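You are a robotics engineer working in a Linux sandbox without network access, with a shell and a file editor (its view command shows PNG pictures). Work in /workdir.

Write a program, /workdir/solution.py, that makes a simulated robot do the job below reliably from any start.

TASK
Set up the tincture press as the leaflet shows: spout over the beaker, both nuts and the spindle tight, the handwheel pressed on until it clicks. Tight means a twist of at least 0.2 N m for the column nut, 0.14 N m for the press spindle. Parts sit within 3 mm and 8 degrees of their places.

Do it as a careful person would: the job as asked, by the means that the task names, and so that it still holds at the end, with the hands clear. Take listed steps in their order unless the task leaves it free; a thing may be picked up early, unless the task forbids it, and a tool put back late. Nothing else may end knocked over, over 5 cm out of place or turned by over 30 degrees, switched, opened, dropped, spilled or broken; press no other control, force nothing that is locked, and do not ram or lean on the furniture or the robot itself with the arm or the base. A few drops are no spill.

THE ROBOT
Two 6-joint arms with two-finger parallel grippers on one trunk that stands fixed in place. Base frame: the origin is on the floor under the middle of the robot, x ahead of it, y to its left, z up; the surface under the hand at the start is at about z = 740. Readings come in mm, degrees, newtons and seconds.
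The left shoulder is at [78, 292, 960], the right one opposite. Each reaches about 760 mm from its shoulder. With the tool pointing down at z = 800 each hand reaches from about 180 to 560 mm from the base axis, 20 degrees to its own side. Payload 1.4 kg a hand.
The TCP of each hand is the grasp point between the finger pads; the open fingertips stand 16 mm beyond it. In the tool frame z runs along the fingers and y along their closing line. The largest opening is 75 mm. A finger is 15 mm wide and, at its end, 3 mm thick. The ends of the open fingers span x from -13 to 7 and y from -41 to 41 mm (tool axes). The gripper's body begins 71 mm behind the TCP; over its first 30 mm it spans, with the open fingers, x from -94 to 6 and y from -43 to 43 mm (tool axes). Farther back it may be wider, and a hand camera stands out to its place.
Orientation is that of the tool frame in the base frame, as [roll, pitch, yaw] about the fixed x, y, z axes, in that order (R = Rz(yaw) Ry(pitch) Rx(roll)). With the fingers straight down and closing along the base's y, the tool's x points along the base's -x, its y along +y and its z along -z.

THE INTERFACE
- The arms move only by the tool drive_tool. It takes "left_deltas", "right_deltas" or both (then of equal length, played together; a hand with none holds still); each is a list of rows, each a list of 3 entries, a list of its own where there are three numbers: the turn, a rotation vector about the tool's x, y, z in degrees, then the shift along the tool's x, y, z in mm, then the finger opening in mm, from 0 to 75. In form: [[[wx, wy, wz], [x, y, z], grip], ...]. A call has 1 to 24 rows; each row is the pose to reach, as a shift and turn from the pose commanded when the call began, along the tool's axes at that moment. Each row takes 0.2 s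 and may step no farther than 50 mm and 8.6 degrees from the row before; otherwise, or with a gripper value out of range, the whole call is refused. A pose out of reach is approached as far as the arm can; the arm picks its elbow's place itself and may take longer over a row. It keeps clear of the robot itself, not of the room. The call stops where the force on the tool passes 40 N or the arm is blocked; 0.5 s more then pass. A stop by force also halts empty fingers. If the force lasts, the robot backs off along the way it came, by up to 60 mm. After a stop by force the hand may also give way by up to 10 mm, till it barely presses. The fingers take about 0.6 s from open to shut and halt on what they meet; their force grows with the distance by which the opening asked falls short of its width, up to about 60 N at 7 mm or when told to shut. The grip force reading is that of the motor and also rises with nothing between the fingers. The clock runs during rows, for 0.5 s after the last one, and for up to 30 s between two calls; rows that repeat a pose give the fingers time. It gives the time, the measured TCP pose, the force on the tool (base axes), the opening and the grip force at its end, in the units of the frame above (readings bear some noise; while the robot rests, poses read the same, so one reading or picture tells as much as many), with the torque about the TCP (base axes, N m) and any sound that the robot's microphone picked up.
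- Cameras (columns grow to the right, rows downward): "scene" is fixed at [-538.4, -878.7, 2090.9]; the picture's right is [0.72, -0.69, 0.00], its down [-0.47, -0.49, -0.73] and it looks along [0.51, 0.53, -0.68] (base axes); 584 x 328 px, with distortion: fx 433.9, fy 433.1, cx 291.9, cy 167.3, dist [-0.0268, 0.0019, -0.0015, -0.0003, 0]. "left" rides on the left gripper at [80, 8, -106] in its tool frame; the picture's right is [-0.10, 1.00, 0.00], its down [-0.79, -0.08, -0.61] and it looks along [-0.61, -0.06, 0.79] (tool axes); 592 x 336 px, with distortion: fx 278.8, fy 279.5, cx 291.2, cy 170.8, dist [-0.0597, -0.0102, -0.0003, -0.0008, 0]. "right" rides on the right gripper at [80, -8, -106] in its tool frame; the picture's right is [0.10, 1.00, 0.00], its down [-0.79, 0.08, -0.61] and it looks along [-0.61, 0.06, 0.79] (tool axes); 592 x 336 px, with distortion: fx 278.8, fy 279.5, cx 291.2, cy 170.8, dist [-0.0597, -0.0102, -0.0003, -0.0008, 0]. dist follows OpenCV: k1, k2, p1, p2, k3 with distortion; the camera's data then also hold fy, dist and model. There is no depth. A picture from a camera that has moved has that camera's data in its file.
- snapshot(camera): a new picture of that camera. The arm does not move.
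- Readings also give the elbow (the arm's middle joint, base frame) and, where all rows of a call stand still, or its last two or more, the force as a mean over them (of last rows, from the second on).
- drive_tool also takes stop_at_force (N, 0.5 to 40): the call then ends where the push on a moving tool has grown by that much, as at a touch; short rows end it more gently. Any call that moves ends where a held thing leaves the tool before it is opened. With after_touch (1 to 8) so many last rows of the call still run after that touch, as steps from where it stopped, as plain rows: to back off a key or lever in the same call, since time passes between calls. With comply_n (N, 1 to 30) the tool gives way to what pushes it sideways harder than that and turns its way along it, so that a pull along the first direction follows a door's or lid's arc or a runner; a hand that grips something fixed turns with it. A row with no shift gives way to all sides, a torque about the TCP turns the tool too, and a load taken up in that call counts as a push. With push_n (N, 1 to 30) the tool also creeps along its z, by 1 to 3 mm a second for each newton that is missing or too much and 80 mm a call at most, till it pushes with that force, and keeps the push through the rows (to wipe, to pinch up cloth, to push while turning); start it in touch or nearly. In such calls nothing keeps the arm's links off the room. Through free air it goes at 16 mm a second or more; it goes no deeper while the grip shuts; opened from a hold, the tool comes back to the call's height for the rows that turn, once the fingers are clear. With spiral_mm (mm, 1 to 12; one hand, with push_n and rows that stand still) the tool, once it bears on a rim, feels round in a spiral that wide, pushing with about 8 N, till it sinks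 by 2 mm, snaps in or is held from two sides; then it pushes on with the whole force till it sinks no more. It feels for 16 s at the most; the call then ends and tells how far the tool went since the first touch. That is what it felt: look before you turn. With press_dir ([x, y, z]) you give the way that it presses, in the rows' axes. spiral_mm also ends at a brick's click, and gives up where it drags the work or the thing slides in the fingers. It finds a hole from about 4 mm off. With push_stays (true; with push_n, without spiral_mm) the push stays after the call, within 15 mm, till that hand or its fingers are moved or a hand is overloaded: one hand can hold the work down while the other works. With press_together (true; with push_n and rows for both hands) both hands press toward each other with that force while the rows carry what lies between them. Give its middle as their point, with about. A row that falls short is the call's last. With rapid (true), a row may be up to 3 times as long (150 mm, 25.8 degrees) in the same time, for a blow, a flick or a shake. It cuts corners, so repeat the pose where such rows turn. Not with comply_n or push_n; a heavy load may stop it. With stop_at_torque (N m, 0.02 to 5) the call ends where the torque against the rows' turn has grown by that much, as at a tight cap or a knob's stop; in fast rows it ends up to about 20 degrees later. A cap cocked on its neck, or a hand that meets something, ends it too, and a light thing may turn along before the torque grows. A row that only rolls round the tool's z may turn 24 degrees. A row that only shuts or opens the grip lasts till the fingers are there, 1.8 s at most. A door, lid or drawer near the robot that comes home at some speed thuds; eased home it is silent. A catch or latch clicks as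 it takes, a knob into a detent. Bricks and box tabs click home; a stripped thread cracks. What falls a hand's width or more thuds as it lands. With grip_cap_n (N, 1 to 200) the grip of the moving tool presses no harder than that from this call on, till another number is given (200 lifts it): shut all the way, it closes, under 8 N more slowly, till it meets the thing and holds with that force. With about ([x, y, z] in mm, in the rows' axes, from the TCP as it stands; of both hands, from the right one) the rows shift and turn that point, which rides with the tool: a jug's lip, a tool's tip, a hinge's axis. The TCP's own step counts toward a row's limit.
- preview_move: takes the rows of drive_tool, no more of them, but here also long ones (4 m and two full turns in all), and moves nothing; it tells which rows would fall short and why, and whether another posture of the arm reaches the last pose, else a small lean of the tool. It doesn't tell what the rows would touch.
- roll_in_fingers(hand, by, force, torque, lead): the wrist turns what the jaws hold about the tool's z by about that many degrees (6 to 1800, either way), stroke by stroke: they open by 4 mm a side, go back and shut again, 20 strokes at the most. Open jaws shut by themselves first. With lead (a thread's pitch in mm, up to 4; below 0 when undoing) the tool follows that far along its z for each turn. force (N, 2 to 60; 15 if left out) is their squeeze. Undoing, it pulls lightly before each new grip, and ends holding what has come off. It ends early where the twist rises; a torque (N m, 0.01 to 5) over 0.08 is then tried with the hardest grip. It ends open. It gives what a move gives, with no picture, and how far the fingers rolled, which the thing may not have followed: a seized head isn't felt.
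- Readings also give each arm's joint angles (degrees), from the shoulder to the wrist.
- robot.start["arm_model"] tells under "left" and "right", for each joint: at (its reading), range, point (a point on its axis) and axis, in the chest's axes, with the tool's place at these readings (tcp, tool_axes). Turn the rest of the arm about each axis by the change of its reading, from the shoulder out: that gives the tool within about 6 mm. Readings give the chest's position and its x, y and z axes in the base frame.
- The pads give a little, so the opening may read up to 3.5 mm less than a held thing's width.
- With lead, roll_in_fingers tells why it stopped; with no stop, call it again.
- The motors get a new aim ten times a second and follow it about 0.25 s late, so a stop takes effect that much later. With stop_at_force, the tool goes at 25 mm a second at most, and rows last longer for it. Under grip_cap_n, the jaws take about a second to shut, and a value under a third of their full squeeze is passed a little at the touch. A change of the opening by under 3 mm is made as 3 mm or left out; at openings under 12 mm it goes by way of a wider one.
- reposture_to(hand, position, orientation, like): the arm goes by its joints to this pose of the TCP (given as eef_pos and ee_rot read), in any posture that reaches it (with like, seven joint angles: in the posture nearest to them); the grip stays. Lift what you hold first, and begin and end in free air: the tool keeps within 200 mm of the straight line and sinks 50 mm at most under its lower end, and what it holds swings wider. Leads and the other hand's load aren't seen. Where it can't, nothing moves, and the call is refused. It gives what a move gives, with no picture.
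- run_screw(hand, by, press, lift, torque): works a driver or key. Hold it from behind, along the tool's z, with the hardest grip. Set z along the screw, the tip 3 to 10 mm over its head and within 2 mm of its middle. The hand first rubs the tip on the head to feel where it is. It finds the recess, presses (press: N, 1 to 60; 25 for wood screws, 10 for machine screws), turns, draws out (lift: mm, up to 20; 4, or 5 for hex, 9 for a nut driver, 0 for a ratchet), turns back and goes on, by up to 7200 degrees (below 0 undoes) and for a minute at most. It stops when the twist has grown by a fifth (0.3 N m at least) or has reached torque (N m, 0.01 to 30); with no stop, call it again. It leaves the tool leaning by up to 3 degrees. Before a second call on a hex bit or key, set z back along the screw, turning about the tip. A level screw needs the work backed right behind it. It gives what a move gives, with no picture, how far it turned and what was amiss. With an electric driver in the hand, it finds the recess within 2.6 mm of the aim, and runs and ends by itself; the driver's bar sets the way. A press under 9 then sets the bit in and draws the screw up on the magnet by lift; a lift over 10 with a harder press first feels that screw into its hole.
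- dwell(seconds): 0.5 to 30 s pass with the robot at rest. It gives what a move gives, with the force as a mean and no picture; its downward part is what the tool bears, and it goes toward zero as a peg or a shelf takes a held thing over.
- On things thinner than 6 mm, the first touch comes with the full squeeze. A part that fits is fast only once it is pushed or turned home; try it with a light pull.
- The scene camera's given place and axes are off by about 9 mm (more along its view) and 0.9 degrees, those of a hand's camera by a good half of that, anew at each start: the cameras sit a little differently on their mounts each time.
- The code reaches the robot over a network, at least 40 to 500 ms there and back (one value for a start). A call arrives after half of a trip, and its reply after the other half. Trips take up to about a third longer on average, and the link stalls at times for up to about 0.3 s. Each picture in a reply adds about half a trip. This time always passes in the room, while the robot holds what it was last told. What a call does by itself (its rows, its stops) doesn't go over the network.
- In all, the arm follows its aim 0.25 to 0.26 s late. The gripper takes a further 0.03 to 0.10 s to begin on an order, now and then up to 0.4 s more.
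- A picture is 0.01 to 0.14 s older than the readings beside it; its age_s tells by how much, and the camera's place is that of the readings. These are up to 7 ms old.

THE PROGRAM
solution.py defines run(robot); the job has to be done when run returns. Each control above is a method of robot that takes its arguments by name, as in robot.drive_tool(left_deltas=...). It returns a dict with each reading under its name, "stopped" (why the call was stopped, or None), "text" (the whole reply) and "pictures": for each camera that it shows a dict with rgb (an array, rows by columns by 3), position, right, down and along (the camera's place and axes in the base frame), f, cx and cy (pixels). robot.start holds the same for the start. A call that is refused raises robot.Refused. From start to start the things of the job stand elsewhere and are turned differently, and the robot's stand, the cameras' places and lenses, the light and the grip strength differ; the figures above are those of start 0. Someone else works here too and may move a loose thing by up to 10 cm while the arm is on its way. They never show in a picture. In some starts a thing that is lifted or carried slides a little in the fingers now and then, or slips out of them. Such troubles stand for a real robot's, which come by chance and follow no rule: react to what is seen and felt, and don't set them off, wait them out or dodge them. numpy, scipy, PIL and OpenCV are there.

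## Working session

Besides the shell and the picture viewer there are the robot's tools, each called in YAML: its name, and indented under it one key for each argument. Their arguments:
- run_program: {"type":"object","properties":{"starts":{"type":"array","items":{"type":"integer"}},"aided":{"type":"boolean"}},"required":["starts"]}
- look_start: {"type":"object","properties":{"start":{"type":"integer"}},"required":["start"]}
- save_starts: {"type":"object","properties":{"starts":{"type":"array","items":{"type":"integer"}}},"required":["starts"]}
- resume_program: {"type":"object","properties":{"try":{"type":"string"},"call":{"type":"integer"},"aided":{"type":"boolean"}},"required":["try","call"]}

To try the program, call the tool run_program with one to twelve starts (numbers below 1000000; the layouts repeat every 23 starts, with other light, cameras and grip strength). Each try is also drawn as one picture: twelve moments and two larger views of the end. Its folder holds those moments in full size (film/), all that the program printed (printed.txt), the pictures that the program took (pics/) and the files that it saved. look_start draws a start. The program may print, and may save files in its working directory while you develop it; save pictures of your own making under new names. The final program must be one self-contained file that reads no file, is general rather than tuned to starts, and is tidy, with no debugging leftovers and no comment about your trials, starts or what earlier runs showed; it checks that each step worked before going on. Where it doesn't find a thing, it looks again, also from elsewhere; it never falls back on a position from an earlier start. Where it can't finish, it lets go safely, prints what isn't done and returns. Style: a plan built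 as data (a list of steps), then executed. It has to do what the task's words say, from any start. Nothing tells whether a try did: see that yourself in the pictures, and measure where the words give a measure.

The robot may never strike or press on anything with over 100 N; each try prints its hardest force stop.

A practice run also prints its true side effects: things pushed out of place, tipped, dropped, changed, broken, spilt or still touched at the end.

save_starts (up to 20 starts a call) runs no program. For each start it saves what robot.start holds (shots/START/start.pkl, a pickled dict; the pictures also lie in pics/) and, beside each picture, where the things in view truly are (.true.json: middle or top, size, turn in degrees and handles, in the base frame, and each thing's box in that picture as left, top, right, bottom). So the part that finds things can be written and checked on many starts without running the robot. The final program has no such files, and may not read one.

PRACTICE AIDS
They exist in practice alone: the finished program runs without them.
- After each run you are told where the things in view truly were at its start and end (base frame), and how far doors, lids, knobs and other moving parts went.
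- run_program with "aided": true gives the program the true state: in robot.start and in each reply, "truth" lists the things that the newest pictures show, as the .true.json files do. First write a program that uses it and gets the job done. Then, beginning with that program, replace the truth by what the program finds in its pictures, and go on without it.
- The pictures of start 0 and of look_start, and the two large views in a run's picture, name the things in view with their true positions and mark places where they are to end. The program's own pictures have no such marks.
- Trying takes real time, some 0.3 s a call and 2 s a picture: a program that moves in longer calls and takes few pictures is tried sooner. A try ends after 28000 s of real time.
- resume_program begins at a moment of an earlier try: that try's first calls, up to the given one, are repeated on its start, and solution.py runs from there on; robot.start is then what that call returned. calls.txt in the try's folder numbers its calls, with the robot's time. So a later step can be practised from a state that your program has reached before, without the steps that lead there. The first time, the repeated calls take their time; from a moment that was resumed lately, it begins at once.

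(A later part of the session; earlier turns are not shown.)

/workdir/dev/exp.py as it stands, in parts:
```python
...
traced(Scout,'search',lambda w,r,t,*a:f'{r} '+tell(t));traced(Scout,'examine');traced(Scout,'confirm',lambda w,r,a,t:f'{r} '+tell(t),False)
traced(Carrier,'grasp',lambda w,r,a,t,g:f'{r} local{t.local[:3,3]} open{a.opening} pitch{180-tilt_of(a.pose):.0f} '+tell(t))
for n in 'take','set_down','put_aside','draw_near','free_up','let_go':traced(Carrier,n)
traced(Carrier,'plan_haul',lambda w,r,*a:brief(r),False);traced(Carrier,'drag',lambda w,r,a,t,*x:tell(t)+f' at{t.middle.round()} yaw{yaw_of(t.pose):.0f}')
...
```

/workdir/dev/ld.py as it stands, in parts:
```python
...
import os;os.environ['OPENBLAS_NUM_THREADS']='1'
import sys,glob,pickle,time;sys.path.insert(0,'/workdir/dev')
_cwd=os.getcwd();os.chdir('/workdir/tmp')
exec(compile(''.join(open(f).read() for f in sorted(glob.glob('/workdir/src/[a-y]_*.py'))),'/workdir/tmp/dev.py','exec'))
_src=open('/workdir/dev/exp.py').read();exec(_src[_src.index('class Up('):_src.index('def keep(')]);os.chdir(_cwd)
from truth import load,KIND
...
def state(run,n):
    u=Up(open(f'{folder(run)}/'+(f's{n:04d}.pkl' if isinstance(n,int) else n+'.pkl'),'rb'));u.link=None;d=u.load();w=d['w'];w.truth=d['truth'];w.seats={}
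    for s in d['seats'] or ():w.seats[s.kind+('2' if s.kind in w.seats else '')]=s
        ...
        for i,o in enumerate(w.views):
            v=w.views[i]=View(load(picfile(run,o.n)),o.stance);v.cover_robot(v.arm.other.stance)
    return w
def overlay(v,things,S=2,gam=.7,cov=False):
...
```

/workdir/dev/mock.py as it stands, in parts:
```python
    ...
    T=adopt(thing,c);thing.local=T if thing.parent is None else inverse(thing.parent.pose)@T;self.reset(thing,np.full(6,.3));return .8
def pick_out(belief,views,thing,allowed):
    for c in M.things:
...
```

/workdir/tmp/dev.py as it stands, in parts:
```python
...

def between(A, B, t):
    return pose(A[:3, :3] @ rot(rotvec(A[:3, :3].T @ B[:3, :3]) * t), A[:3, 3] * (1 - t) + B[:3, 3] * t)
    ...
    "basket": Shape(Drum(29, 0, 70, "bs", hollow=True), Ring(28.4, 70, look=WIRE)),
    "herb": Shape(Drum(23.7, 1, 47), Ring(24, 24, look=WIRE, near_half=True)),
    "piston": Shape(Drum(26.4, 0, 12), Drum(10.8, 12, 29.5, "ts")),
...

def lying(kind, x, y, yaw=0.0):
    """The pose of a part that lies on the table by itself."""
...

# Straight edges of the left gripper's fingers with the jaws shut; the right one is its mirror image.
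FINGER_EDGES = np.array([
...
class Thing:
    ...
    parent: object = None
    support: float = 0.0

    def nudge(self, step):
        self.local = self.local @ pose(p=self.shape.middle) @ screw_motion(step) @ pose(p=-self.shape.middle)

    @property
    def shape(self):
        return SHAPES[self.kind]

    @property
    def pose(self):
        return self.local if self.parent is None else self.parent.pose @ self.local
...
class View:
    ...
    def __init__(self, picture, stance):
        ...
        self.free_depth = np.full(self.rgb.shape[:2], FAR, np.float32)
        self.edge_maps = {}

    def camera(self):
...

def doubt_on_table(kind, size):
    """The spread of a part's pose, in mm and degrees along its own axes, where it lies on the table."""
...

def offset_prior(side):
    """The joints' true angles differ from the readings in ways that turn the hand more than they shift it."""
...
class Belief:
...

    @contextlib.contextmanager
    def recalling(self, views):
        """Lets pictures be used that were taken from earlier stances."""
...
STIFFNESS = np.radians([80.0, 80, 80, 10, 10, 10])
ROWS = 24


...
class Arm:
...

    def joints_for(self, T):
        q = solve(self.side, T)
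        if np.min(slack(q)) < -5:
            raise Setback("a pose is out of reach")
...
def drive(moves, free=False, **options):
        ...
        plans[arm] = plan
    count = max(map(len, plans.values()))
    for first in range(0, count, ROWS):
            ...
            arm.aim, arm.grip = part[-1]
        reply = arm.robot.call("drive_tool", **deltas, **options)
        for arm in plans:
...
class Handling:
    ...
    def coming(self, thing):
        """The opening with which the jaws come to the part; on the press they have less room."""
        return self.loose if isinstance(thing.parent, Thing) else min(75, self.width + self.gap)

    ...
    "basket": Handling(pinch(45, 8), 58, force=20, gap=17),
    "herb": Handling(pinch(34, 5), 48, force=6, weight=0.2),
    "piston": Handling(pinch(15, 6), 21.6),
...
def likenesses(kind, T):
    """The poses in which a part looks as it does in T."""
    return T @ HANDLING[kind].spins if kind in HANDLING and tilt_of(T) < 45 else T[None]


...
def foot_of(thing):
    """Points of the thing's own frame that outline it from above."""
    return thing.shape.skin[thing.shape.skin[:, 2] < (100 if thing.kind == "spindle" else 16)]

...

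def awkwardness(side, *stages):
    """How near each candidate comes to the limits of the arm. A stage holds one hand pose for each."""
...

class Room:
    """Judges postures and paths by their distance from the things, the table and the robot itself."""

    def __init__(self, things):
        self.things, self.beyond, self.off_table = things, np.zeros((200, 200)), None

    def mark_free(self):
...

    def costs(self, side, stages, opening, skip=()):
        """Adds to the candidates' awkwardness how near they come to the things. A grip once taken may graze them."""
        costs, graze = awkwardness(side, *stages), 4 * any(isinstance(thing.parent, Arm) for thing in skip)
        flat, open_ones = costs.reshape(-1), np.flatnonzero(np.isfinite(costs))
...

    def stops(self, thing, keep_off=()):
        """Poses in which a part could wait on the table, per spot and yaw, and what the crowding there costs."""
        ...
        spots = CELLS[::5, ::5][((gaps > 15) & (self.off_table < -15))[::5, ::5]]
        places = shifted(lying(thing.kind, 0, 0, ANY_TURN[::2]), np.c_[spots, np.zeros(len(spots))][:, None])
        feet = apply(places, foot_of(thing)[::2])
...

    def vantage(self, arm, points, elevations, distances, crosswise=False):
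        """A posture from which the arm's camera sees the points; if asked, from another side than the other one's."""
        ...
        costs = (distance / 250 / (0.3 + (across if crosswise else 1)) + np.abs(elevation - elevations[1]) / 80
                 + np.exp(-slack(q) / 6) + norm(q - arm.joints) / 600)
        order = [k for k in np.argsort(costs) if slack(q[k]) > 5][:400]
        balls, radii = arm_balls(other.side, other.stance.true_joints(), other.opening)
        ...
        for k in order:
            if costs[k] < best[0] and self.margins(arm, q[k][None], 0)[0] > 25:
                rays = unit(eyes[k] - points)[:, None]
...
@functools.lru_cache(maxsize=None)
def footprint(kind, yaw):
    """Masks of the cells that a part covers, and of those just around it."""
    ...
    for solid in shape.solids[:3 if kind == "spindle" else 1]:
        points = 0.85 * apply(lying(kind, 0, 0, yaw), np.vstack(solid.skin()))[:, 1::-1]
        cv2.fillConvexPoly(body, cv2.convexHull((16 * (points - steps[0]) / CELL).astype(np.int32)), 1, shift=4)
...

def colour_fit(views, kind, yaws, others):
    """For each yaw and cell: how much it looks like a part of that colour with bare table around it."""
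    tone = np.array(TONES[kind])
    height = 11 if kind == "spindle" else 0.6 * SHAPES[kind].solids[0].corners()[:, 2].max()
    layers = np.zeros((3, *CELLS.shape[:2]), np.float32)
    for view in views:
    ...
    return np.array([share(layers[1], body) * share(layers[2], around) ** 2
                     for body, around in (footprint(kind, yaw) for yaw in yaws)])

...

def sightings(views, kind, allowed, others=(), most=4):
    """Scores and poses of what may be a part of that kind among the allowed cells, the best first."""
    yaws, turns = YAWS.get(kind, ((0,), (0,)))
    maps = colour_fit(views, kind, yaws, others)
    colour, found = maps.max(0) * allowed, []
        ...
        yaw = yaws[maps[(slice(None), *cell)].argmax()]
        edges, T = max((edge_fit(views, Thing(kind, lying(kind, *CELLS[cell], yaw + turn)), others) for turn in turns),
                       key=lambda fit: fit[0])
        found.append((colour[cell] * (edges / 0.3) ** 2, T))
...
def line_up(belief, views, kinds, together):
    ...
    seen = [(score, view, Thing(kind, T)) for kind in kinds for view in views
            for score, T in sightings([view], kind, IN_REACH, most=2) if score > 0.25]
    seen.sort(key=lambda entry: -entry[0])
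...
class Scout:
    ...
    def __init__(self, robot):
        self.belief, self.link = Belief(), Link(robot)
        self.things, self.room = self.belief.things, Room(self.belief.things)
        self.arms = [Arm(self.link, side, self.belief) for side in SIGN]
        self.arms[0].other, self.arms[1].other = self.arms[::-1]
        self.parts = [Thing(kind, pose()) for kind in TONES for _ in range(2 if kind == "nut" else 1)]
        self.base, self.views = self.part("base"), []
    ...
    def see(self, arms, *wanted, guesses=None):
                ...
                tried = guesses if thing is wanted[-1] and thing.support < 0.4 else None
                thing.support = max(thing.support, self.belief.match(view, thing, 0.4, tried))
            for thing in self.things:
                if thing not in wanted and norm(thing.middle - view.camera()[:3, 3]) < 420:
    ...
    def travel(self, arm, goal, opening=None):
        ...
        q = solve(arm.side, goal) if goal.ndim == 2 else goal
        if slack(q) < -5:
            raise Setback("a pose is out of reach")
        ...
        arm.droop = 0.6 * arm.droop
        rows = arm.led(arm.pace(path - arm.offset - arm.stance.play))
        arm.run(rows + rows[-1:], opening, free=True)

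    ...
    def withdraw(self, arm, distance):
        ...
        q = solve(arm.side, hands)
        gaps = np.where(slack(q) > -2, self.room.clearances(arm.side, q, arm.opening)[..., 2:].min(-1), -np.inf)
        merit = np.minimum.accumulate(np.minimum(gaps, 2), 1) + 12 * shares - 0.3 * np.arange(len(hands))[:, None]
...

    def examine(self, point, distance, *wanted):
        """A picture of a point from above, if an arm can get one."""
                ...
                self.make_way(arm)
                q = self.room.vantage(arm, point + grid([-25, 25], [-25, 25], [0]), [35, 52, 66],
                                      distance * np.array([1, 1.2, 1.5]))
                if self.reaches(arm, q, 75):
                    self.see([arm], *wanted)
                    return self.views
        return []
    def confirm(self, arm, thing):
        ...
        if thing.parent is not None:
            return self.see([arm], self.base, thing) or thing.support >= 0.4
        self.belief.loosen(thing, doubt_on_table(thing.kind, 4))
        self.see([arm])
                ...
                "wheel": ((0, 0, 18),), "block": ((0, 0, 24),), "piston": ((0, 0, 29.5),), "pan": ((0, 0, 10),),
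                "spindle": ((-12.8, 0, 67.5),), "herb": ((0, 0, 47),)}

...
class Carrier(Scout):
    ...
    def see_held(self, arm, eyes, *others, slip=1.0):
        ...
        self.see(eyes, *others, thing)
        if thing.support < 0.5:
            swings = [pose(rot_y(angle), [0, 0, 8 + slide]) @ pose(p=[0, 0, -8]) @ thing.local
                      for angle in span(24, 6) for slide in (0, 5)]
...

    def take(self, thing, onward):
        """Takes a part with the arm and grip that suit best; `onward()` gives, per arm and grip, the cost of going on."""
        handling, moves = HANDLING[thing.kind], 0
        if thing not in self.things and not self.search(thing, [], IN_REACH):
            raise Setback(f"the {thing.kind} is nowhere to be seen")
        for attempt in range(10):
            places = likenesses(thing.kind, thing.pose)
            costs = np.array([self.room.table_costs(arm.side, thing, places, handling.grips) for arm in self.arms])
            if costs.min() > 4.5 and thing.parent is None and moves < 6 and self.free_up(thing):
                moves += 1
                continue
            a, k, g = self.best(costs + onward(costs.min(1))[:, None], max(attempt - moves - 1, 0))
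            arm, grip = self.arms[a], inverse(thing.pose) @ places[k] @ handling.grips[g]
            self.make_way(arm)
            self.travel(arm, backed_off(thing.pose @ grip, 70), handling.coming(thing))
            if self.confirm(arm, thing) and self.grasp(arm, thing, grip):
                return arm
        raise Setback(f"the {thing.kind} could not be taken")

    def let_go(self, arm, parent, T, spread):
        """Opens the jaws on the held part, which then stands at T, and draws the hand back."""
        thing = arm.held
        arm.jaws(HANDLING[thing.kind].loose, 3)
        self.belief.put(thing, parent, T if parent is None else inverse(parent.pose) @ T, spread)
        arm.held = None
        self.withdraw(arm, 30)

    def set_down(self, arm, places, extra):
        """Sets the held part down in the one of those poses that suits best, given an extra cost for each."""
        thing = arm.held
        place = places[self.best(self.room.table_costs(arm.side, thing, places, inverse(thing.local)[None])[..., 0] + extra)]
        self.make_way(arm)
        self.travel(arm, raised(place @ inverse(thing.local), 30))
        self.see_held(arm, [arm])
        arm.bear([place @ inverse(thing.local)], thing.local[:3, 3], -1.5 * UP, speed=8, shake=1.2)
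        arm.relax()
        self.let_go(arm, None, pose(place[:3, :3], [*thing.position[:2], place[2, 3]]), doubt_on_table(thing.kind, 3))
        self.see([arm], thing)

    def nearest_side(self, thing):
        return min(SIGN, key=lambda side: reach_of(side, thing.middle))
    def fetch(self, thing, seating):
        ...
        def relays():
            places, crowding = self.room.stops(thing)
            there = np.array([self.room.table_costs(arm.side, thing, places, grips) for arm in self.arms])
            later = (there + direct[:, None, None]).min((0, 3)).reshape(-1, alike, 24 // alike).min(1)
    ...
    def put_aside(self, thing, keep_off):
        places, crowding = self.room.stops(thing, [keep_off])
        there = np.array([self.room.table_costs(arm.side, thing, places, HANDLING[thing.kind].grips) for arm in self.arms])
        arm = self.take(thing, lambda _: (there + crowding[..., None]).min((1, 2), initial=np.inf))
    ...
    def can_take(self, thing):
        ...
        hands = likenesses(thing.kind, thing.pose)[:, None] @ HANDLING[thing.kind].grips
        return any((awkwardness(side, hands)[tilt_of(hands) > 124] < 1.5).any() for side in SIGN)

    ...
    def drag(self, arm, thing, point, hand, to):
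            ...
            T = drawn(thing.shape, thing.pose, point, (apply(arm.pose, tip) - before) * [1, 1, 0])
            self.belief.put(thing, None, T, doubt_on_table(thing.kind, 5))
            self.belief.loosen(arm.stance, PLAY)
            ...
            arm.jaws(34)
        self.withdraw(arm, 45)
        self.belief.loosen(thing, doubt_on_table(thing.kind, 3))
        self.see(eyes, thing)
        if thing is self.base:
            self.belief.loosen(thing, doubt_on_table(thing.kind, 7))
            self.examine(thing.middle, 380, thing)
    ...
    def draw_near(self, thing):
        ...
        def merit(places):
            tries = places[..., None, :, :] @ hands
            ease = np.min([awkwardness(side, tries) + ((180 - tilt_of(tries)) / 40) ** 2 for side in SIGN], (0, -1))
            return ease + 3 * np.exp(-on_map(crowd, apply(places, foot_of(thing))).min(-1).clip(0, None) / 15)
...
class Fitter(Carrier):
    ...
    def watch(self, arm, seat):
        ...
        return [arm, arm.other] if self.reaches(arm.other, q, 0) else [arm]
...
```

```bash
cd /workdir; cp -r src old/src_021b; cd tmp; cat > e18.py <<'E'
from ed import *
# shapes
sub('b_','''Shape(Drum(23.7, 1, 47), Ring(24, 24, look=WIRE, near_half=True)),''','''Shape(Drum(23.9, 6, 42, "s"), Drum(19.5, 0, 48), Ring(23.9, 6, near_half=True),
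                  Ring(24.3, 24, look=WIRE, near_half=True)),''')
cut('b_','def lying(kind','# Straight edges of the left','''# By which angles a part may be turned over where it lies. The first is how it should lie, the others follow a fall.
TUMBLES = {**dict.fromkeys(SHAPES, (0,)), **dict.fromkeys(("basket", "herb"), (0, 90)),
           **dict.fromkeys(("beaker", "block", "nut", "wheel"), (0, 90, 180)), "spindle": (83.3,)}


def lying(kind, x, y, yaw=0.0, tumble=None):
    """The pose of a part that lies on the table by itself."""
    shape, tumble = SHAPES[kind], TUMBLES[kind][0] if tumble is None else tumble
    R = rot_y(-tumble) @ rot_z(180 * (tumble > 0))
    return on_table(x, y, yaw) @ pose(R, [-R[0] @ shape.middle, 0, -(shape.skin @ R[2]).min() * (tumble > 0)])


def on_its_side(tumble):
    return 45 < tumble < 135


''')
sub('c_','''    support: float = 0.0

''','''    support: float = 0.0  # the share of its outline that the last pictures bore out
    fell: bool = False

''')
sub('c_','''    @property
    def position(self):''','''    @property
    def tumble(self):
        return min(TUMBLES[self.kind], key=lambda tumble: abs(tumble - tilt_of(self.pose)))

    @property
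    def position(self):''')
sub('c_','''        self.edge_maps = {}
''','''        self.edge_maps, self.supports = {}, {}
''')
cut('d_','def doubt_on_table','def offset_prior','''def doubt_on_table(T, size):
    """The spread of a part's pose T, in mm and degrees along its own axes, where it lies on the table."""
    return size * np.array([0.1, 1, 1, 1, 0.1, 0.1] if on_its_side(tilt_of(T)) else [1, 1, 0.01, 0.01, 0.01, 0.8])


''')
sub('d_','''    @contextlib.contextmanager
    def recalling''','''    def lay(self, thing, T, doubt):
        self.put(thing, None, T, doubt_on_table(T, doubt))

    def unsettle(self, thing, doubt):
        self.loosen(thing, doubt_on_table(thing.pose, doubt))

    @contextlib.contextmanager
    def recalling''')
# arms
sub('e_','''    def joints_for(self, T):
        q = solve(self.side, T)
        if np.min(slack(q)) < -5:''','''    def slack(self, q):
        """The limits hold for the joints as they are read."""
        return slack(q - self.offset)

    def joints_for(self, T):
        q = solve(self.side, T)
        if np.min(self.slack(q)) < -5:''')
cut('e_','''    count = max(map(len, plans.values()))''','''        reply = arm.robot.call("drive_tool"''','''    first, count = 0, max(map(len, plans.values()))
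    while first < count:
        parts = {arm: (plan + plan[-1:] * (count - len(plan)))[first:first + ROWS] for arm, plan in plans.items()}
        steps = {arm: inverse(forward(arm.side, arm.aim)) @ forward(arm.side, np.array([q for q, _ in part]))
                 for arm, part in parts.items()}
        taken = min(np.cumprod(norm(rotvec(D[:, :3, :3])) < LONGEST_TURN).sum() for D in steps.values())
        deltas, first = {}, first + taken
        for arm, part in parts.items():
            deltas[arm.side + "_deltas"] = [[rotvec(D[:3, :3]).tolist(), D[:3, 3].tolist(), grip]
                                            for D, (_, grip) in zip(steps[arm], part[:taken])]
            arm.aim, arm.grip = part[taken - 1]
''')
sub('e_','ROWS = 24\n','ROWS, LONGEST_TURN = 24, 165  # in one call; at half a turn, a rotation vector flips over\n')
# planning
sub('f_','''        return self.loose if isinstance(thing.parent, Thing) else min(75, self.width + self.gap)''','''        return min(75, self.width + (max(self.release, 6) if isinstance(thing.parent, Thing) else self.gap))''')
sub('f_','pinch(34, 5), 48','pinch(28, 6), 48')
sub('f_','''    return T @ HANDLING[kind].spins if kind in HANDLING and tilt_of(T) < 45 else T[None]
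''','''    return T @ HANDLING[kind].spins if kind in HANDLING and not on_its_side(tilt_of(T)) else T[None]


def fallen_grips(kind, tumble):
    """Hand poses in the frame of a part that has fallen over, from which the wrist can turn it back."""
    T = raised(lying(kind, 0, 0, 0, tumble), -TABLE)
    x, _, z = apply(T, SHAPES[kind].solids[0].corners().mean(0))
    return inverse(T) @ np.vstack([pinch(max(z - 7, 3), 7, np.arange(-40.0, 71, 5), (x, 0), yaw) for yaw in (0, 180)])
''')
sub('f_','''< (100 if thing.kind == "spindle" else 16)]''','''< (16 if thing.kind in ("base", "bar") else 100)]''')
cut('f_','def awkwardness(side','class Room','')
sub('f_','''    def __init__(self, things):
        self.things, self.beyond, self.off_table = things, np.zeros((200, 200)), None
''','''    def __init__(self, things, arms):
        self.things, self.arms = things, {arm.side: arm for arm in arms}
        self.beyond, self.off_table = np.zeros((200, 200)), None
''')
sub('f_','''    def costs(self, side, stages, opening, skip=()):''','''    def awkwardness(self, side, *stages):
        """How near each candidate comes to the limits of the arm. A stage holds one hand pose for each."""
        postures = [solve(side, hands) for hands in stages]
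        least = np.min([self.arms[side].slack(q) for q in postures], 0)
        return np.where(least > 4, 3 * np.exp(-least.clip(0) / 6) + ((postures[0][..., 4] - 90) / 70) ** 2, np.inf)

    def costs(self, side, stages, opening, skip=()):''')
sub('f_','costs, graze = awkwardness(side, *stages), 4 * any(isinstance(thing.parent, Arm) for thing in skip)','costs = self.awkwardness(side, *stages)\n        graze = 4 * any(isinstance(thing.parent, Arm) for thing in skip)')
sub('f_','def stops(self, thing, keep_off=()):','def stops(self, thing, keep_off=(), tumble=None):')
sub('f_','lying(thing.kind, 0, 0, ANY_TURN[::2]), np.c_','lying(thing.kind, 0, 0, ANY_TURN[::2], tumble), np.c_')
sub('f_','def vantage(self, arm, points, elevations, distances, crosswise=False):','def vantage(self, arm, opening, points, elevations, distances, crosswise=False):')
sub('f_','''np.exp(-slack(q) / 6) + norm(q - arm.joints) / 600)
        order = [k for k in np.argsort(costs) if slack(q[k]) > 5][:400]''','''np.exp(-arm.slack(q) / 6) + norm(q - arm.joints) / 600)
        order = [k for k in np.argsort(costs) if arm.slack(q[k]) > 5][:400]''')
sub('f_','self.margins(arm, q[k][None], 0)[0] > 25','self.margins(arm, q[k][None], opening)[0] > 25')
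# finding
sub('g_','def footprint(kind, yaw):','def footprint(kind, yaw, tumble):')
sub('g_','apply(lying(kind, 0, 0, yaw), np.vstack(solid.skin()))','apply(lying(kind, 0, 0, yaw, tumble), np.vstack(solid.skin()))')
sub('g_','def colour_fit(views, kind, yaws, others):','def colour_fit(views, kind, yaws, tumble, others):')
sub('g_','''    tone = np.array(TONES[kind])
    height = 11 if kind == "spindle" else 0.6 * SHAPES[kind].solids[0].corners()[:, 2].max()
''','''    tone, height = np.array(TONES[kind]), 0.6 * SHAPES[kind].solids[0].corners()[:, 2].max()
    if on_its_side(tumble):
        height = Thing(kind, lying(kind, 0, 0, 0, tumble)).middle[2] - TABLE
''')
sub('g_','footprint(kind, yaw) for','footprint(kind, yaw, tumble) for')
sub('g_','def sightings(views, kind, allowed, others=(), most=4):','def sightings(views, kind, tumble, allowed, others=(), most=4):')
sub('g_','''    yaws, turns = YAWS.get(kind, ((0,), (0,)))
    maps = colour_fit(views, kind, yaws, others)''','''    yaws, turns = YAWS.get(kind, ((0, 45, 90, 135), span(174, 12)) if on_its_side(tumble) else ((0,), (0,)))
    maps = colour_fit(views, kind, yaws, tumble, others)''')
sub('g_','''        edges, T = max((edge_fit(views, Thing(kind, lying(kind, *CELLS[cell], yaw + turn)), others) for turn in turns),
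                       key=lambda fit: fit[0])''','''        edges, T = max((edge_fit(views, Thing(kind, lying(kind, *CELLS[cell], yaw + turn, tumble)), others)
                        for turn in turns), key=lambda fit: fit[0])''')
sub('g_','sightings([view], kind, IN_REACH, most=2)','sightings([view], kind, 0, IN_REACH, most=2)')
cut('g_','def pick_out(',None,'''def try_on(belief, views, thing, T, facing):
    """Matches a part to the nearest pictures, beginning at the pose T, and notes how well they bear it out."""
    alike = likenesses(thing.kind, T)
    belief.lay(thing, alike[(alike[:, :3, 0] @ facing).argmax()], 6)
    weights = np.array([len(view.outline(thing, belief.things)[0]) / norm(view.camera()[:3, 3] - thing.middle) ** 3
                        for view in views])
    order = np.argsort(-weights)[:4]
    supports = [belief.match(views[k], thing, 0.4) for k in order]
    if thing.kind == "pan":
        belief.find_spout([views[k] for k in order], thing, 180, bearing(facing) - yaw_of(thing.pose))
        supports = [belief.match(views[k], thing, 0.4) for k in order]
    thing.support = supports @ weights[order] / (weights[order].sum() + 1e-12)


def pick_out(belief, views, thing, allowed):
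    """Looks for a part among the allowed cells. Puts it where one place stands out; else lists the likely ones."""
    others, was = [other for other in belief.things if other is not thing], replace(thing)
    for other in others:
        if other.parent is None:
            allowed = allowed & (apart_from(other.skin) > 6)
    before, found = belief.saved(thing), []
    for tumble in TUMBLES[thing.kind] if thing.fell else [thing.tumble]:
        for score, T in sightings(views, thing.kind, tumble, allowed, others)[:3]:
            if score > 0.03:
                try_on(belief, views, thing, T, was.pose[:3, 0])
                score *= (1, 1.5, 3)[(tumble == was.tumble) * (1 + (norm(thing.middle - was.middle) < 15))] / 1.5
                found.append((score * thing.support ** 2, thing.middle, belief.saved(thing), score * thing.support))
                belief.restore(before)
    found.sort(key=lambda entry: -entry[0])
    rivals = [entry for entry in found if norm(entry[1] - found[0][1]) > 40]
    least, lead = (0.085, 2.5) if len(views) < 13 else (0.04, 1.6)
    if found and found[0][3] > least and (thing.kind == "nut" or not rivals or found[0][0] > lead * rivals[0][0]):
        belief.restore(found[0][2])
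        return True, []
    return False, [entry[1] for entry in found[:1] + rivals]
''')
sub('g_','''                score *= (1, 1.5, 3)[(tumble == was.tumble) * (1 + (norm(thing.middle - was.middle) < 15))] / 1.5
''','''                score *= 0.75 if tumble != was.tumble else 2.5 if norm(thing.middle - was.middle) < 15 else 1
''')
# scout
sub('h_','''        self.things, self.room = self.belief.things, Room(self.belief.things)
        self.arms = [Arm(self.link, side, self.belief) for side in SIGN]
''','''        self.arms = [Arm(self.link, side, self.belief) for side in SIGN]
        self.things, self.room = self.belief.things, Room(self.belief.things, self.arms)
''')
sub('h_','''                thing.support = max(thing.support, self.belief.match(view, thing, 0.4, tried))
''','''                view.supports[thing] = self.belief.match(view, thing, 0.4, tried)
                thing.support = max(thing.support, view.supports[thing])
''')
sub('h_','''        if slack(q) < -5:''','''        if arm.slack(q) < -5:''')
sub('h_','''        rows = arm.led(arm.pace(path - arm.offset - arm.stance.play))
        arm.run(rows + rows[-1:], opening, free=True)''','''        rows = arm.led(arm.pace(path - arm.offset - arm.stance.play, *((25, 6) if arm.held else ())))
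        grips = np.where(np.arange(len(rows) + 1) < len(rows) // 2, arm.grip, arm.grip if opening is None else opening)
        arm.run(rows + rows[-1:], grips, free=True)''')
sub('h_','gaps = np.where(slack(q) > -2,','gaps = np.where(arm.slack(q) > -2,')
sub('h_','''    def examine(self, point, distance, *wanted):''','''    def examine(self, point, distance, *wanted, guesses=None):''')
sub('h_','self.room.vantage(arm, point + grid','self.room.vantage(arm, 75, point + grid')
sub('h_','''                    self.see([arm], *wanted)
                    return self.views''','''                    self.see([arm], *wanted, guesses=guesses)
                    return self.views''')
sub('h_','''            return self.see([arm], self.base, thing) or thing.support >= 0.4
        self.belief.loosen(thing, doubt_on_table(thing.kind, 4))''','''            self.belief.loosen(thing, (1.5, 1.5, 1.5, 2, 2, 2))
            upright = pose(rot_z(yaw_of(thing.local)), thing.local[:3, 3])
            self.see([arm], self.base, thing, guesses=[thing.local, *tipped(upright, 0)])
            return thing.support >= 0.4
        self.belief.unsettle(thing, 4)''')
sub('a_','''def between(A, B, t):''','''def tipped(T, rise):
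    """T, and poses that lean to all sides a little above it."""
    return [T] + [raised(T, rise) @ pose(rot(12 * heading(angle))) for angle in range(0, 360, 60)]


def between(A, B, t):''')
# carrier
sub('i_','"herb": ((0, 0, 47),)','"herb": ((0, 0, 48),)')
cut('i_','''        if thing.support < 0.5:
            swings''','''    def take(self, thing''','''        views = sorted((view for view in self.views if len(view.outline(thing, self.things)[0]) > 30),
                       key=lambda view: view.supports[thing])
        if views and views[0].supports[thing] < (0.5 if len(views) == 1 else 0.4):
            swings = [pose(rot_y(angle), [0, 0, 8 + slide]) @ pose(p=[0, 0, -8]) @ thing.local
                      for angle in span(24, 6) for slide in (0, 5)]
            self.belief.let_slip(thing, 2)
            before = self.belief.saved()
            self.belief.loosen(thing, np.array([3, 3, 3, 1, 1, 1]) * (len(views) - 1))
            supports = [self.belief.match(view, thing, 0.4, swings if view is views[0] else None) for view in views]
            if max(supports) >= 0.6 and np.mean(supports) > np.mean([view.supports[thing] for view in views]) + 0.13:
                return True
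            self.belief.restore(before)
        return thing.support >= 0.4

    def grasp(self, arm, thing, spin, grip):
        """Takes up the part that the hand hovers over, by a grip turned round it. Tells whether it was still there."""
        handling, lift, hold = HANDLING[thing.kind], 20 if thing.parent is None else 35, spin @ grip

        def miss():
            return norm(arm.pose[:3, 3] - (thing.pose @ hold)[:3, 3])

        arm.glide(backed_off(thing.pose @ hold, 22))
        self.see([arm], thing)
        if thing.support < 0.25:
            self.withdraw(arm, 48)
            return False
        arm.glide(thing.pose @ hold, speed=8)
        for leeway in (3.5, 4, 5, 6.5):
            if miss() > 2:
                arm.settle(thing.pose @ hold)
            self.see([arm], thing)
            if miss() < leeway:
                break
        else:
            raise Setback(f"the hand did not get to the {thing.kind}")
        arm.jaws(0, 5, grip_cap_n=handling.force)
        local = inverse(arm.pose) @ thing.pose @ spin
        if not handling.fits(arm.opening):
            arm.jaws(handling.coming(thing))
            raise Setback(f"the jaws missed the {thing.kind}")
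        local[1, 3] = inverse(grip)[1, 3]
        self.belief.put(thing, arm, local, (1.5, 1.5, 1, 2, 2, 2))
        arm.held = thing
        arm.glide(raised(arm.pose, lift), backed_off(raised(arm.pose, lift), 50 - lift), speed=15)
        self.see_held(arm, [arm])
        return True

''')
cut('i_','''    def take(self, thing''','''    def nearest_side''','''    def take(self, thing, onward):
        """Takes a part with the arm and grip that suit best; `onward()` prices, per arm and grip, what follows."""
        if thing not in self.things and not self.search(thing, [], IN_REACH):
            raise Setback(f"the {thing.kind} is nowhere to be seen")
        handling, moves = HANDLING[thing.kind], 0
        for attempt in range(10):
            self.stand_up(thing)
            costs = self.taking(thing, handling.grips)
            if costs.min() > 4.5 and thing.parent is None and moves < 6 and self.free_up(thing):
                moves += 1
                continue
            arm = self.reach_for(thing, handling.grips, costs + onward(costs.min(1))[:, None], attempt - moves - 1)
            if arm:
                return arm
        raise Setback(f"the {thing.kind} could not be taken")

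    def taking(self, thing, grips, places=None):
        """Per arm, place and grip: the cost of taking the part up or setting it down; by default, where it is."""
        places = likenesses(thing.kind, thing.pose) if places is None else places
        return np.array([self.room.table_costs(arm.side, thing, places, grips) for arm in self.arms])

    def reach_for(self, thing, grips, costs, whim):
        """Goes for the cheapest of the grips. Returns the arm if it then holds the part."""
        a, k, g = self.best(costs, max(whim, 0))
        arm, spin, tumble = self.arms[a], inverse(thing.pose) @ likenesses(thing.kind, thing.pose)[k], thing.tumble
        self.make_way(arm)
        self.travel(arm, backed_off(thing.pose @ spin @ grips[g], 70), HANDLING[thing.kind].coming(thing))
        there = self.confirm(arm, thing) and thing.tumble == tumble
        return arm if there and self.grasp(arm, thing, spin, grips[g]) else None

    def stand_up(self, thing):
        """Turns a part that has fallen over upright again, a quarter turn at a time."""
        for attempt in range(8):
            if thing.tumble == TUMBLES[thing.kind][0]:
                return
            grips = fallen_grips(thing.kind, thing.tumble)
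            (places, crowding), (relays, later) = (self.room.stops(thing, (), thing.tumble - by) for by in (90, 0))
            onward = (self.taking(thing, grips, places) + crowding[..., None]).min((1, 2), initial=np.inf)
            there = self.taking(thing, grips, relays)
            later = later + (there + onward[:, None, None]).min((0, 3)) + RELAY
            onward = np.minimum(onward, (there + later[..., None]).min((1, 2), initial=np.inf))
            arm = self.reach_for(thing, grips, self.taking(thing, grips) + onward[:, None], attempt / 4)
            if arm:
                self.set_down(arm, np.vstack([places, relays]), np.vstack([crowding, later]))
        raise Setback(f"the {thing.kind} could not be stood up")

    def let_go(self, arm):
        """Opens the jaws on the held part and draws the hand back."""
        arm.jaws(HANDLING[arm.held.kind].loose, 3)
        arm.held = None
        self.withdraw(arm, 30)

    def set_down(self, arm, places, extra):
        """Sets the held part down in the one of those poses that suits best, given an extra cost for each."""
        thing = arm.held
        costs = self.room.table_costs(arm.side, thing, places, inverse(thing.local)[None])[..., 0]
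        place = places[self.best(costs + extra)]
        self.make_way(arm)
        self.travel(arm, raised(place @ inverse(thing.local), 30))
        self.see_held(arm, [arm])
        arm.bear([place @ inverse(thing.local)], thing.local[:3, 3], -1.5 * UP, speed=8, shake=1.2)
        arm.relax()
        self.belief.lay(thing, pose(place[:3, :3], [*thing.position[:2], place[2, 3]]), 3)
        self.let_go(arm)
        self.see([arm], thing)

''')
sub('i_','there = np.array([self.room.table_costs(arm.side, thing, places, grips) for arm in self.arms])','there = self.taking(thing, grips, places)')
sub('i_','there = np.array([self.room.table_costs(arm.side, thing, places, HANDLING[thing.kind].grips) for arm in self.arms])','there = self.taking(thing, HANDLING[thing.kind].grips, places)')
sub('i_','(awkwardness(side, hands)','(self.room.awkwardness(side, hands)')
sub('i_','[awkwardness(side, tries)','[self.room.awkwardness(side, tries)')
sub('i_','self.belief.put(thing, None, T, doubt_on_table(thing.kind, 5))','self.belief.lay(thing, T, 5)')
sub('i_','self.belief.loosen(thing, doubt_on_table(thing.kind, 3))','self.belief.unsettle(thing, 3)')
sub('i_','self.belief.loosen(thing, doubt_on_table(thing.kind, 7))','self.belief.unsettle(thing, 7)')
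# fitter
sub('j_','q = self.room.vantage(arm.other, points.reshape(-1, 3), [15, 28, 42], [260, 320, 390, 480], crosswise=True)','q = self.room.vantage(arm.other, 0, points.reshape(-1, 3), [15, 28, 42], [260, 320, 390, 480], crosswise=True)')
cut('j_','''        eyes = self.insert(arm, seat, yaw)
''','''    def settle_in''','''        try:
            eyes = self.insert(arm, seat, yaw)
        except Setback:
            eyes = [arm]
            if not arm.empty or norm((thing.position - self.place(seat)[:3, 3])[:2]) > 15:
                raise
        arm.relax()
        self.belief.put(thing, self.base, inverse(self.base.pose) @ raised(thing.pose, -seat.halt), (1.5, 1.5, 1.5, 2, 2, 2))
        self.let_go(arm)
        self.inspect(eyes, seat, yaw)

    def inspect(self, eyes, seat, yaw):
        """Looks whether a part that has been let go sits right, if need be also from above."""
        thing, wanted = seat.thing, (self.base, self.part(seat.on), seat.thing)
        seated = inverse(self.base.pose) @ self.place(seat, yaw_of(thing.local))
        guesses = [thing.local, *tipped(seated, 5)]
        self.see(eyes[::-1], *wanted, guesses=guesses)
        if thing.support < 0.4:
            self.examine(apply(thing.pose, thing.shape.height * UP), 210, *wanted, guesses=guesses)
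        if thing.support < 0.3:
            self.mislay(thing)
            raise Setback(f"the {seat.kind} is not in its seat")
        miss = inverse(self.place(seat, yaw)) @ thing.pose
        flaw = max(norm(miss[:2, 3]) / 4, miss[2, 3] / (seat.slack + 1), tilt_of(miss) / 4,
                   abs(yaw_of(miss)) / 5 if seat.kind == "pan" else 0)
        if flaw > 1 + self.whim / 3 and thing.support >= 0.4 and seat.kind != "herb":
            raise Setback(f"the {seat.kind} sits askew")
        self.settle_in(seat, max(0, self.rise(seat)) if seat.kind == "wheel" else 0)
        for view in self.views:
            self.belief.match(view, thing, 0.5)

''')
sub('j_','''        self.let_go(arm, self.base, pose(rot_z(yaw_of(thing.pose)), self.place(seat, 0, seat.halt - 1)[:3, 3]), (0.7, 0.7, 2, 0.4, 0.4, 2))
''','''        self.settle_in(seat, seat.halt - 1)
        self.belief.loosen(thing, (0, 0, 1.7, 0, 0, 0))
        self.let_go(arm)
''')
sub('j_','''                self.mislay(arm, seat.thing)
''','''                self.withdraw(arm, 45)
                self.mislay(seat.thing)
''')
cut('j_','''    def mislay(self''','''    def recover''','''    def mislay(self, thing):
        """Looks on the table for a part that has fallen."""
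        thing.fell = True
        self.belief.lay(thing, lying(thing.kind, *thing.middle[:2]), 10)
        self.search(thing, [], norm(CELLS - thing.middle[:2]) < 200)

''')
sub('j_','''                self.mislay(arm, thing)
            else:
                if slack(''','''                arm.held, thing.parent, thing.local = None, None, lying(thing.kind, *thing.middle[:2])
                self.withdraw(arm, 45)
                self.mislay(thing)
            else:
                if arm.slack(''')
sub('k_','Seat("plate", "pan", 3, 12, halt=4, aim=1.3)','Seat("plate", "pan", 3, 7, slack=2.8)')
sub('k_','Seat("herb", "basket", 10, 60, halt=29, slack=4, aim=2.5)','Seat("herb", "basket", 10, 60, halt=35, slack=4, aim=2)')
sub('dev/exp.py',"lambda w,r,a,t,g:f'{r} local","lambda w,r,a,t,*g:f'{r} local")
sub('dev/exp.py',"'free_up','let_go':","'free_up','let_go':")
sub('dev/ld.py',"w.truth=d['truth'];","w.truth=d['truth'];w.room.arms={a.side:a for a in w.arms};")
sub('dev/ld.py',"v.cover_robot(v.arm.other.stance)\n    return w","v.cover_robot(v.arm.other.stance);v.supports=getattr(o,'supports',{})\n    return w")
E
python e18.py; cd ..; grep -n "doubt_on_table\|awkwardness\|let_go\|mislay" src/*.py dev/mock.py | cut -c1-150; sed -n 116,140p dev/mock.py
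```

```text
src/d_belief.py:8:def doubt_on_table(T, size):
src/d_belief.py:68:        self.put(thing, None, T, doubt_on_table(T, doubt))
src/d_belief.py:71:        self.loosen(thing, doubt_on_table(thing.pose, doubt))
src/f_planning.py:182:    def awkwardness(self, side, *stages):
src/f_planning.py:189:        """Adds to the candidates' awkwardness how near they come to the things. A grip once taken may graze them."""
src/f_planning.py:190:        costs = self.awkwardness(side, *stages)
src/i_carrier.py:138:    def let_go(self, arm):
src/i_carrier.py:155:        self.let_go(arm)
src/i_carrier.py:256:        return any((self.room.awkwardness(side, hands)[tilt_of(hands) > 124] < 1.5).any() for side in SIGN)
src/i_carrier.py:345:            ease = np.min([self.room.awkwardness(side, tries) + ((180 - tilt_of(tries)) / 40) ** 2 for side in SIGN], (0, -1))
src/j_fitter.py:156:        self.let_go(arm)
src/j_fitter.py:168:            self.mislay(thing)
src/j_fitter.py:217:        self.let_go(arm)
src/j_fitter.py:255:                self.mislay(seat.thing)
src/j_fitter.py:287:    def mislay(self, thing):
src/j_fitter.py:305:                self.mislay(thing)
        s.tick(.2*n+.75);return s.reply(text)
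M=Mock()
def adopt(thing,c):
    T=c.pose
    if thing.kind not in('base','bar','pan','rest'):z=thing.pose[:3,2];a=np.cross(z,T[:3,2]);T=pose(rot(np.degrees(a))@thing.pose[:3,:3],T[:3,3])
    elif thing.kind=='bar' and T[:3,0]@thing.pose[:3,0]<0:T=T@pose(rot_z(180))
    return T
def match(self,view,thing,needed=.4,guesses=None,tries=0):
    if len(view.outline(thing,self.things)[0])<14:return 0.
    c=min([t for t in M.things if t.kind==thing.kind],key=lambda t:norm(t.middle-thing.middle))
    if norm(c.middle-thing.middle)>(14 if thing.kind!='herb' else 25):return .1
    T=adopt(thing,c);thing.local=T if thing.parent is None else inverse(thing.parent.pose)@T;self.reset(thing,np.full(6,.3));return .8
def pick_out(belief,views,thing,allowed):
    for c in M.things:
        if c.kind==thing.kind and c.parent is None and on_map(allowed,c.middle) and not any(o is not thing and o.kind==c.kind and norm(o.middle-c.middle)<15 for o in belief.things) and any(len(v.outline(c,M.things)[0])>=14 for v in views):
            belief.put(thing,None,c.pose if thing not in belief.things or thing.kind=='spindle' else adopt(thing,c),np.full(6,.3));thing.support=.8;return True,[]
    return False,[]
S.Belief.match=match;S.Belief.find_spout=lambda *a:9.;S.find_mount=lambda views,nominal:nominal;S.line_up=S.table_tone=lambda *a:None;S.pick_out=pick_out;W.keep=bool(os.environ.get('KEEP'))
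if os.environ.get('PROF'):
    import cProfile,pstats;pr=cProfile.Profile();pr.runcall(S.run,M);pstats.Stats(pr).sort_stats('cumtime').print_stats(45)
else:S.run(M)
print(f'L{L} t {M.t:.0f} calls {M.n} pics {M.pics} cpu {time.process_time():.0f} not home:',[t.kind for t in M.things if t.kind in HOME and (t.parent is None or M.on.get(t,0)>0.2)],'' if M.snapped else 'no snap')
```

```bash
cd /workdir; cd tmp; cat > e19.py <<'E'
from ed import *
sub('i_','''        arm.jaws(HANDLING[arm.held.kind].loose, 3)
        arm.held = None
''','''        opening, arm.held = HANDLING[arm.held.kind].loose, None
        arm.jaws(opening, 3)
''')
E
python e19.py; cd ..; sh mk.sh; cat > tmp/t56.py <<'E'
import sys;sys.path.insert(0,'/workdir/dev')
from ld import *
import re
kinds=sys.argv[1].split(',')
for s in (6,8,12,13,14,15,26,30,32,34,41,43):
    L=open(f'/workdir/runs/021_start{s}/notes.txt').read().split('\n')
    for i,l in enumerate(L):
        if ' let_go ' in l and ' base ' in l and i+1<len(L) and ' see ' in L[i+1]:
            m=re.findall(r'(\w+) s\d\.\d\d',L[i+1]);kind=m[-1]
            if kind not in kinds:continue
            n=int(L[i+1].split()[0]);w=state(f'021_start{s}',n);seat=w.seats[kind];t=seat.thing
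            tr=[x for x in w.truth if KIND.get(x['name'])==kind][0]
            def rel():
                D=inverse(w.place(seat))@t.pose;return f'{D[:3,3].round(1)} t{tilt_of(D):.1f}'
            old=rel()+f' s{t.support:.2f}';out=[]
            for start in (t.local,inverse(w.base.pose)@w.place(seat,yaw_of(t.local))):
                sv=w.belief.saved();w.belief.put(t,w.base,start,(1.5,1.5,1.5,2,2,2))
                seated=inverse(w.base.pose)@w.place(seat,yaw_of(t.local));g=[t.local,*tipped(seated,5)];best=0;sup=[]
                for v in w.views:
                    r=w.belief.match(v,t,0.4,g if best<.4 else None);best=max(best,r);sup.append(round(r,2))
                out.append(rel()+f' {sup}');w.belief.restore(sv)
            print(s,n,kind,'true z',tr['centre'][2]-740,'tilt',tr['tilt'],'| old',old,'| new',*out)
E
python tmp/t56.py plate,basket,beaker,herb 2>&1 | sed 's/np.float64//g;s/  */ /g'
```

```text
6 59 beaker true z 40.0 tilt 0 | old [-0.3 -0.9 0.8] t1.2 s0.76 | new [-0.2 -1.2 0.7] t1.1 [(0.73), (0.73)] [-0.2 -1.2 0.7] t1.1 [(0.73), (0.73)]
6 147 plate true z 70.0 tilt 0 | old [ 0.6 -0.2 0.8] t2.9 s0.95 | new [ 1.1 -0.6 0.1] t3.6 [(0.95), (0.4)] [ 0.4 -1.2 0.4] t2.0 [(0.74), (0.42)]
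6 188 basket true z 100.0 tilt 0 | old [-1.9 -1.5 1.5] t1.4 s0.78 | new [-2. -1.6 1.5] t1.4 [(0.8), (0.67)] [-2. -1.5 1.5] t1.4 [(0.77), (0.69)]
8 116 beaker true z 40.0 tilt 0 | old [ 1.2 -0.4 1.7] t1.2 s0.70 | new [ 1.4 -0. 2. ] t2.3 [(0.66), (0.69)] [ 1.2 -0.5 1.6] t1.2 [(0.63), (0.7)]
8 195 plate true z 70.0 tilt 0 | old [ 0.8 0.5 -1.5] t1.8 s0.83 | new [ 0.6 1.1 -1.9] t2.3 [(0.96), (0.77)] [ 0.8 0.6 -1.5] t1.8 [(0.79), (0.7)]
8 234 basket true z 100.0 tilt 0 | old [-0.4 -0.3 1.5] t1.1 s0.81 | new [ 1.8 -1.7 1.4] t14.3 [(0.62), (0.48)] [ 1.8 -1.7 1.4] t14.3 [(0.62), (0.48)]
8 267 herb true z 99.0 tilt 0 | old [ 3.3 -0.2 -2.2] t2.1 s0.67 | new [ 3.1 -1.3 -0.3] t1.0 [(0.79), (0.87)] [ 2.7 -0.9 -0.4] t0.7 [(0.88), (0.85)]
12 168 beaker true z 40.0 tilt 0 | old [ 0.8 -1.4 0.6] t0.5 s0.75 | new [ 0.8 -1.4 0.5] t0.5 [(0.76), (0.69)] [ 0.7 -1.3 0.5] t0.3 [(0.72), (0.67)]
12 292 plate true z 70.0 tilt 0 | old [-0. -0.7 -1.7] t1.2 s0.93 | new [ 0.1 -0.8 -1.8] t1.8 [(0.86), (0.55)] [ 0. -0.5 -1.4] t1.1 [(0.95), (0.49)]
12 333 basket true z 100.0 tilt 0 | old [ 1.2 1.3 -0.2] t0.4 s0.83 | new [ 1.2 1.2 -0.2] t0.4 [(0.8), (0.83)] [ 1.2 1.2 -0.2] t0.4 [(0.8), (0.83)]
13 146 beaker true z 40.0 tilt 0 | old [-0.7 -0.1 1.1] t1.3 s0.90 | new [-0.7 0.2 1.2] t2.0 [(0.87), (0.65)] [-0.7 -0.1 1.1] t1.4 [(0.9), (0.67)]
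13 221 plate true z 70.0 tilt 0 | old [-0.3 -0. -1.6] t0.5 s0.91 | new [-0.3 -0. -1.6] t1.0 [(0.93), (0.64)] [-0.2 -0. -1.5] t0.7 [(0.93), (0.6)]
13 284 basket true z 100.0 tilt 0 | old [ 2.9 -1.7 -0.7] t3.5 s0.83 | new [ 2.7 -1.5 -0.5] t3.2 [(0.85), (0.62)] [ 2.7 -1.4 -0.5] t3.1 [(0.83), (0.61)]
13 318 herb true z 99.0 tilt 0 | old [-0.2 -0. -0.2] t2.3 s0.53 | new [-0.5 -2.6 11.1] t13.1 [(0.68), (0.28)] [-0.4 -2.5 11.1] t13.1 [(0.68), (0.3)]
14 97 beaker true z 40.0 tilt 0 | old [1. 0.3 0.3] t1.3 s0.67 | new [1. 0. 0.2] t1.2 [(0.7), (0.63)] [ 0.8 -0.2 0.2] t0.9 [(0.7), (0.6)]
14 208 plate true z 70.0 tilt 0 | old [-0.6 -0.3 -2.4] t0.4 s0.86 | new [-0.6 -0.3 -2.3] t0.6 [(0.91), (0.53)] [-0.6 -0.3 -2.3] t0.6 [(0.91), (0.53)]
14 244 basket true z 100.0 tilt 0 | old [-1.4 -0.9 -0.5] t0.7 s0.69 | new [-0.7 1. -1.5] t2.4 [(0.69), (0.65)] [-0.9 -0.8 -0.5] t0.2 [(0.65), (0.72)]
14 280 herb true z 99.0 tilt 0 | old [-3.1 0.3 -2.3] t2.9 s0.67 | new [-1.4 -0.5 0. ] t0.7 [(0.8), (0.86)] [-1.4 -0.5 0. ] t0.7 [(0.8), (0.86)]
15 110 beaker true z 40.0 tilt 0 | old [ 0.1 -0.3 0.8] t1.1 s0.77 | new [ 0.1 -0.5 1. ] t1.4 [(0.74), (0.75)] [ 0.1 -0.3 0.8] t1.3 [(0.75), (0.75)]
15 171 plate true z 75.0 tilt 13 | old [-1.3 -3.9 2.5] t2.9 s0.80 | new [-1.3 -3.2 3.6] t12.1 [(0.78), (0.65)] [-1.3 -3.2 3.6] t12.1 [(0.78), (0.65)]
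26 138 beaker true z 40.0 tilt 0 | old [-0.2 -0.6 1. ] t0.9 s0.80 | new [-0.2 -0.9 1. ] t0.8 [(0.78), (0.82)] [-0.2 -0.6 0.9] t0.9 [(0.77), (0.79)]
26 227 plate true z 70.0 tilt 0 | old [-0.8 1.7 -3.3] t0.8 s0.88 | new [-0.6 1.9 -3.3] t1.3 [(0.88), (0.59)] [-0.3 1.2 -2.5] t1.8 [(0.83), (0.62)]
26 262 basket true z 100.0 tilt 0 | old [-1.7 0.8 0.8] t0.5 s0.84 | new [-1.7 0.7 0.8] t0.5 [(0.85), (0.82)] [-1.5 0.7 0.7] t0.4 [(0.85), (0.82)]
26 294 herb true z 99.0 tilt 0 | old [-0.3 0.6 -1.4] t5.0 s0.75 | new [-0.9 0.5 -0.2] t4.8 [(0.79), (0.37)] [0.7 0.3 0.1] t0.2 [(0.71), (0.38)]
30 116 beaker true z 40.0 tilt 0 | old [-0.4 -1.3 0.5] t1.1 s0.71 | new [-0.4 -1.2 0.5] t1.0 [(0.71), (0.68)] [-0.4 -1.2 0.5] t1.0 [(0.71), (0.68)]
32 110 beaker true z 40.0 tilt 0 | old [-1. -1.7 0.3] t0.8 s0.75 | new [-0.4 -0.7 0.2] t1.2 [(0.62), (0.84)] [-0.4 -0.7 0.2] t1.2 [(0.62), (0.84)]
32 202 plate true z 70.0 tilt 0 | old [-1.2 0.3 -1.2] t1.2 s0.92 | new [-1.3 0.2 -0.9] t2.1 [(0.93), (0.57)] [-1.3 0.2 -0.9] t2.1 [(0.93), (0.57)]
32 248 basket true z 100.0 tilt 0 | old [-0.9 -0.2 -0.2] t0.3 s0.80 | new [-0.9 -0.1 -0.2] t0.3 [(0.8), (0.78)] [-0.9 -0.1 -0.2] t0.3 [(0.8), (0.78)]
32 277 herb true z 99.0 tilt 0 | old [-4.6 -1.7 -1.3] t3.6 s0.51 | new [ 2.4 -1.7 3.9] t15.5 [(0.83), (0.2)] [ 2.4 -1.7 3.9] t15.5 [(0.83), (0.21)]
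34 155 beaker true z 40.0 tilt 0 | old [-1.8 -2. 0.1] t1.0 s0.76 | new [-1.7 -2. -0. ] t0.9 [(0.75), (0.71)] [-1.7 -1.7 0.1] t0.7 [(0.75), (0.7)]
34 375 plate true z 70.0 tilt 0 | old [ 0.4 -1.5 -1.3] t0.9 s0.75 | new [ 0.6 -1.4 -1.7] t0.2 [(0.71), (0.41)] [ 0.6 -1.4 -1.7] t0.2 [(0.71), (0.41)]
34 413 basket true z 100.0 tilt 0 | old [-1.1 2.6 -1. ] t5.2 s0.86 | new [-1. 2.7 -1.2] t5.4 [(0.87), (0.58)] [1.3 0.3 0.4] t0.4 [(0.89), (0.91)]
34 452 basket true z 100.0 tilt 0 | old [-0.9 0.7 0.1] t0.5 s0.93 | new [-1.1 0.4 0.1] t0.5 [(0.87), (0.89)] [-1.1 0.4 0.1] t0.5 [(0.87), (0.89)]
34 496 herb true z 99.0 tilt 0 | old [ 2.7 -1.8 -2.5] t3.0 s0.75 | new [ 2.2 -1.6 -0.2] t2.9 [(0.88), (0.65)] [ 0. -0.9 0.8] t2.5 [(0.79), (0.74)]
41 88 beaker true z 40.0 tilt 0 | old [ 0.2 -1.1 0.9] t0.8 s0.85 | new [ 0.2 -1.1 0.9] t0.8 [(0.85), (0.85)] [ 0.2 -1.1 0.8] t0.8 [(0.84), (0.85)]
43 88 beaker true z 40.0 tilt 0 | old [-1.4 -3.6 4.6] t3.4 s0.61 | new [-1.6 -3.6 4.9] t3.8 [(0.6), (0.47)] [-0.1 -2.6 4.5] t4.1 [(0.59), (0.66)]
43 122 beaker true z 40.0 tilt 0 | old [-0.9 -0.6 1.7] t1.4 s0.84 | new [-0.9 -0.5 1.7] t1.4 [(0.86), (0.8)] [-0.9 -0.5 1.6] t1.3 [(0.85), (0.78)]
43 216 plate true z 75.0 tilt 13 | old [-2.7 -0.1 -1.9] t5.2 s0.45 | new [-1.4 -3.1 3.6] t13.0 [(0.69), (0.66)] [-1.4 -3.1 3.6] t13.0 [(0.69), (0.66)]
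```

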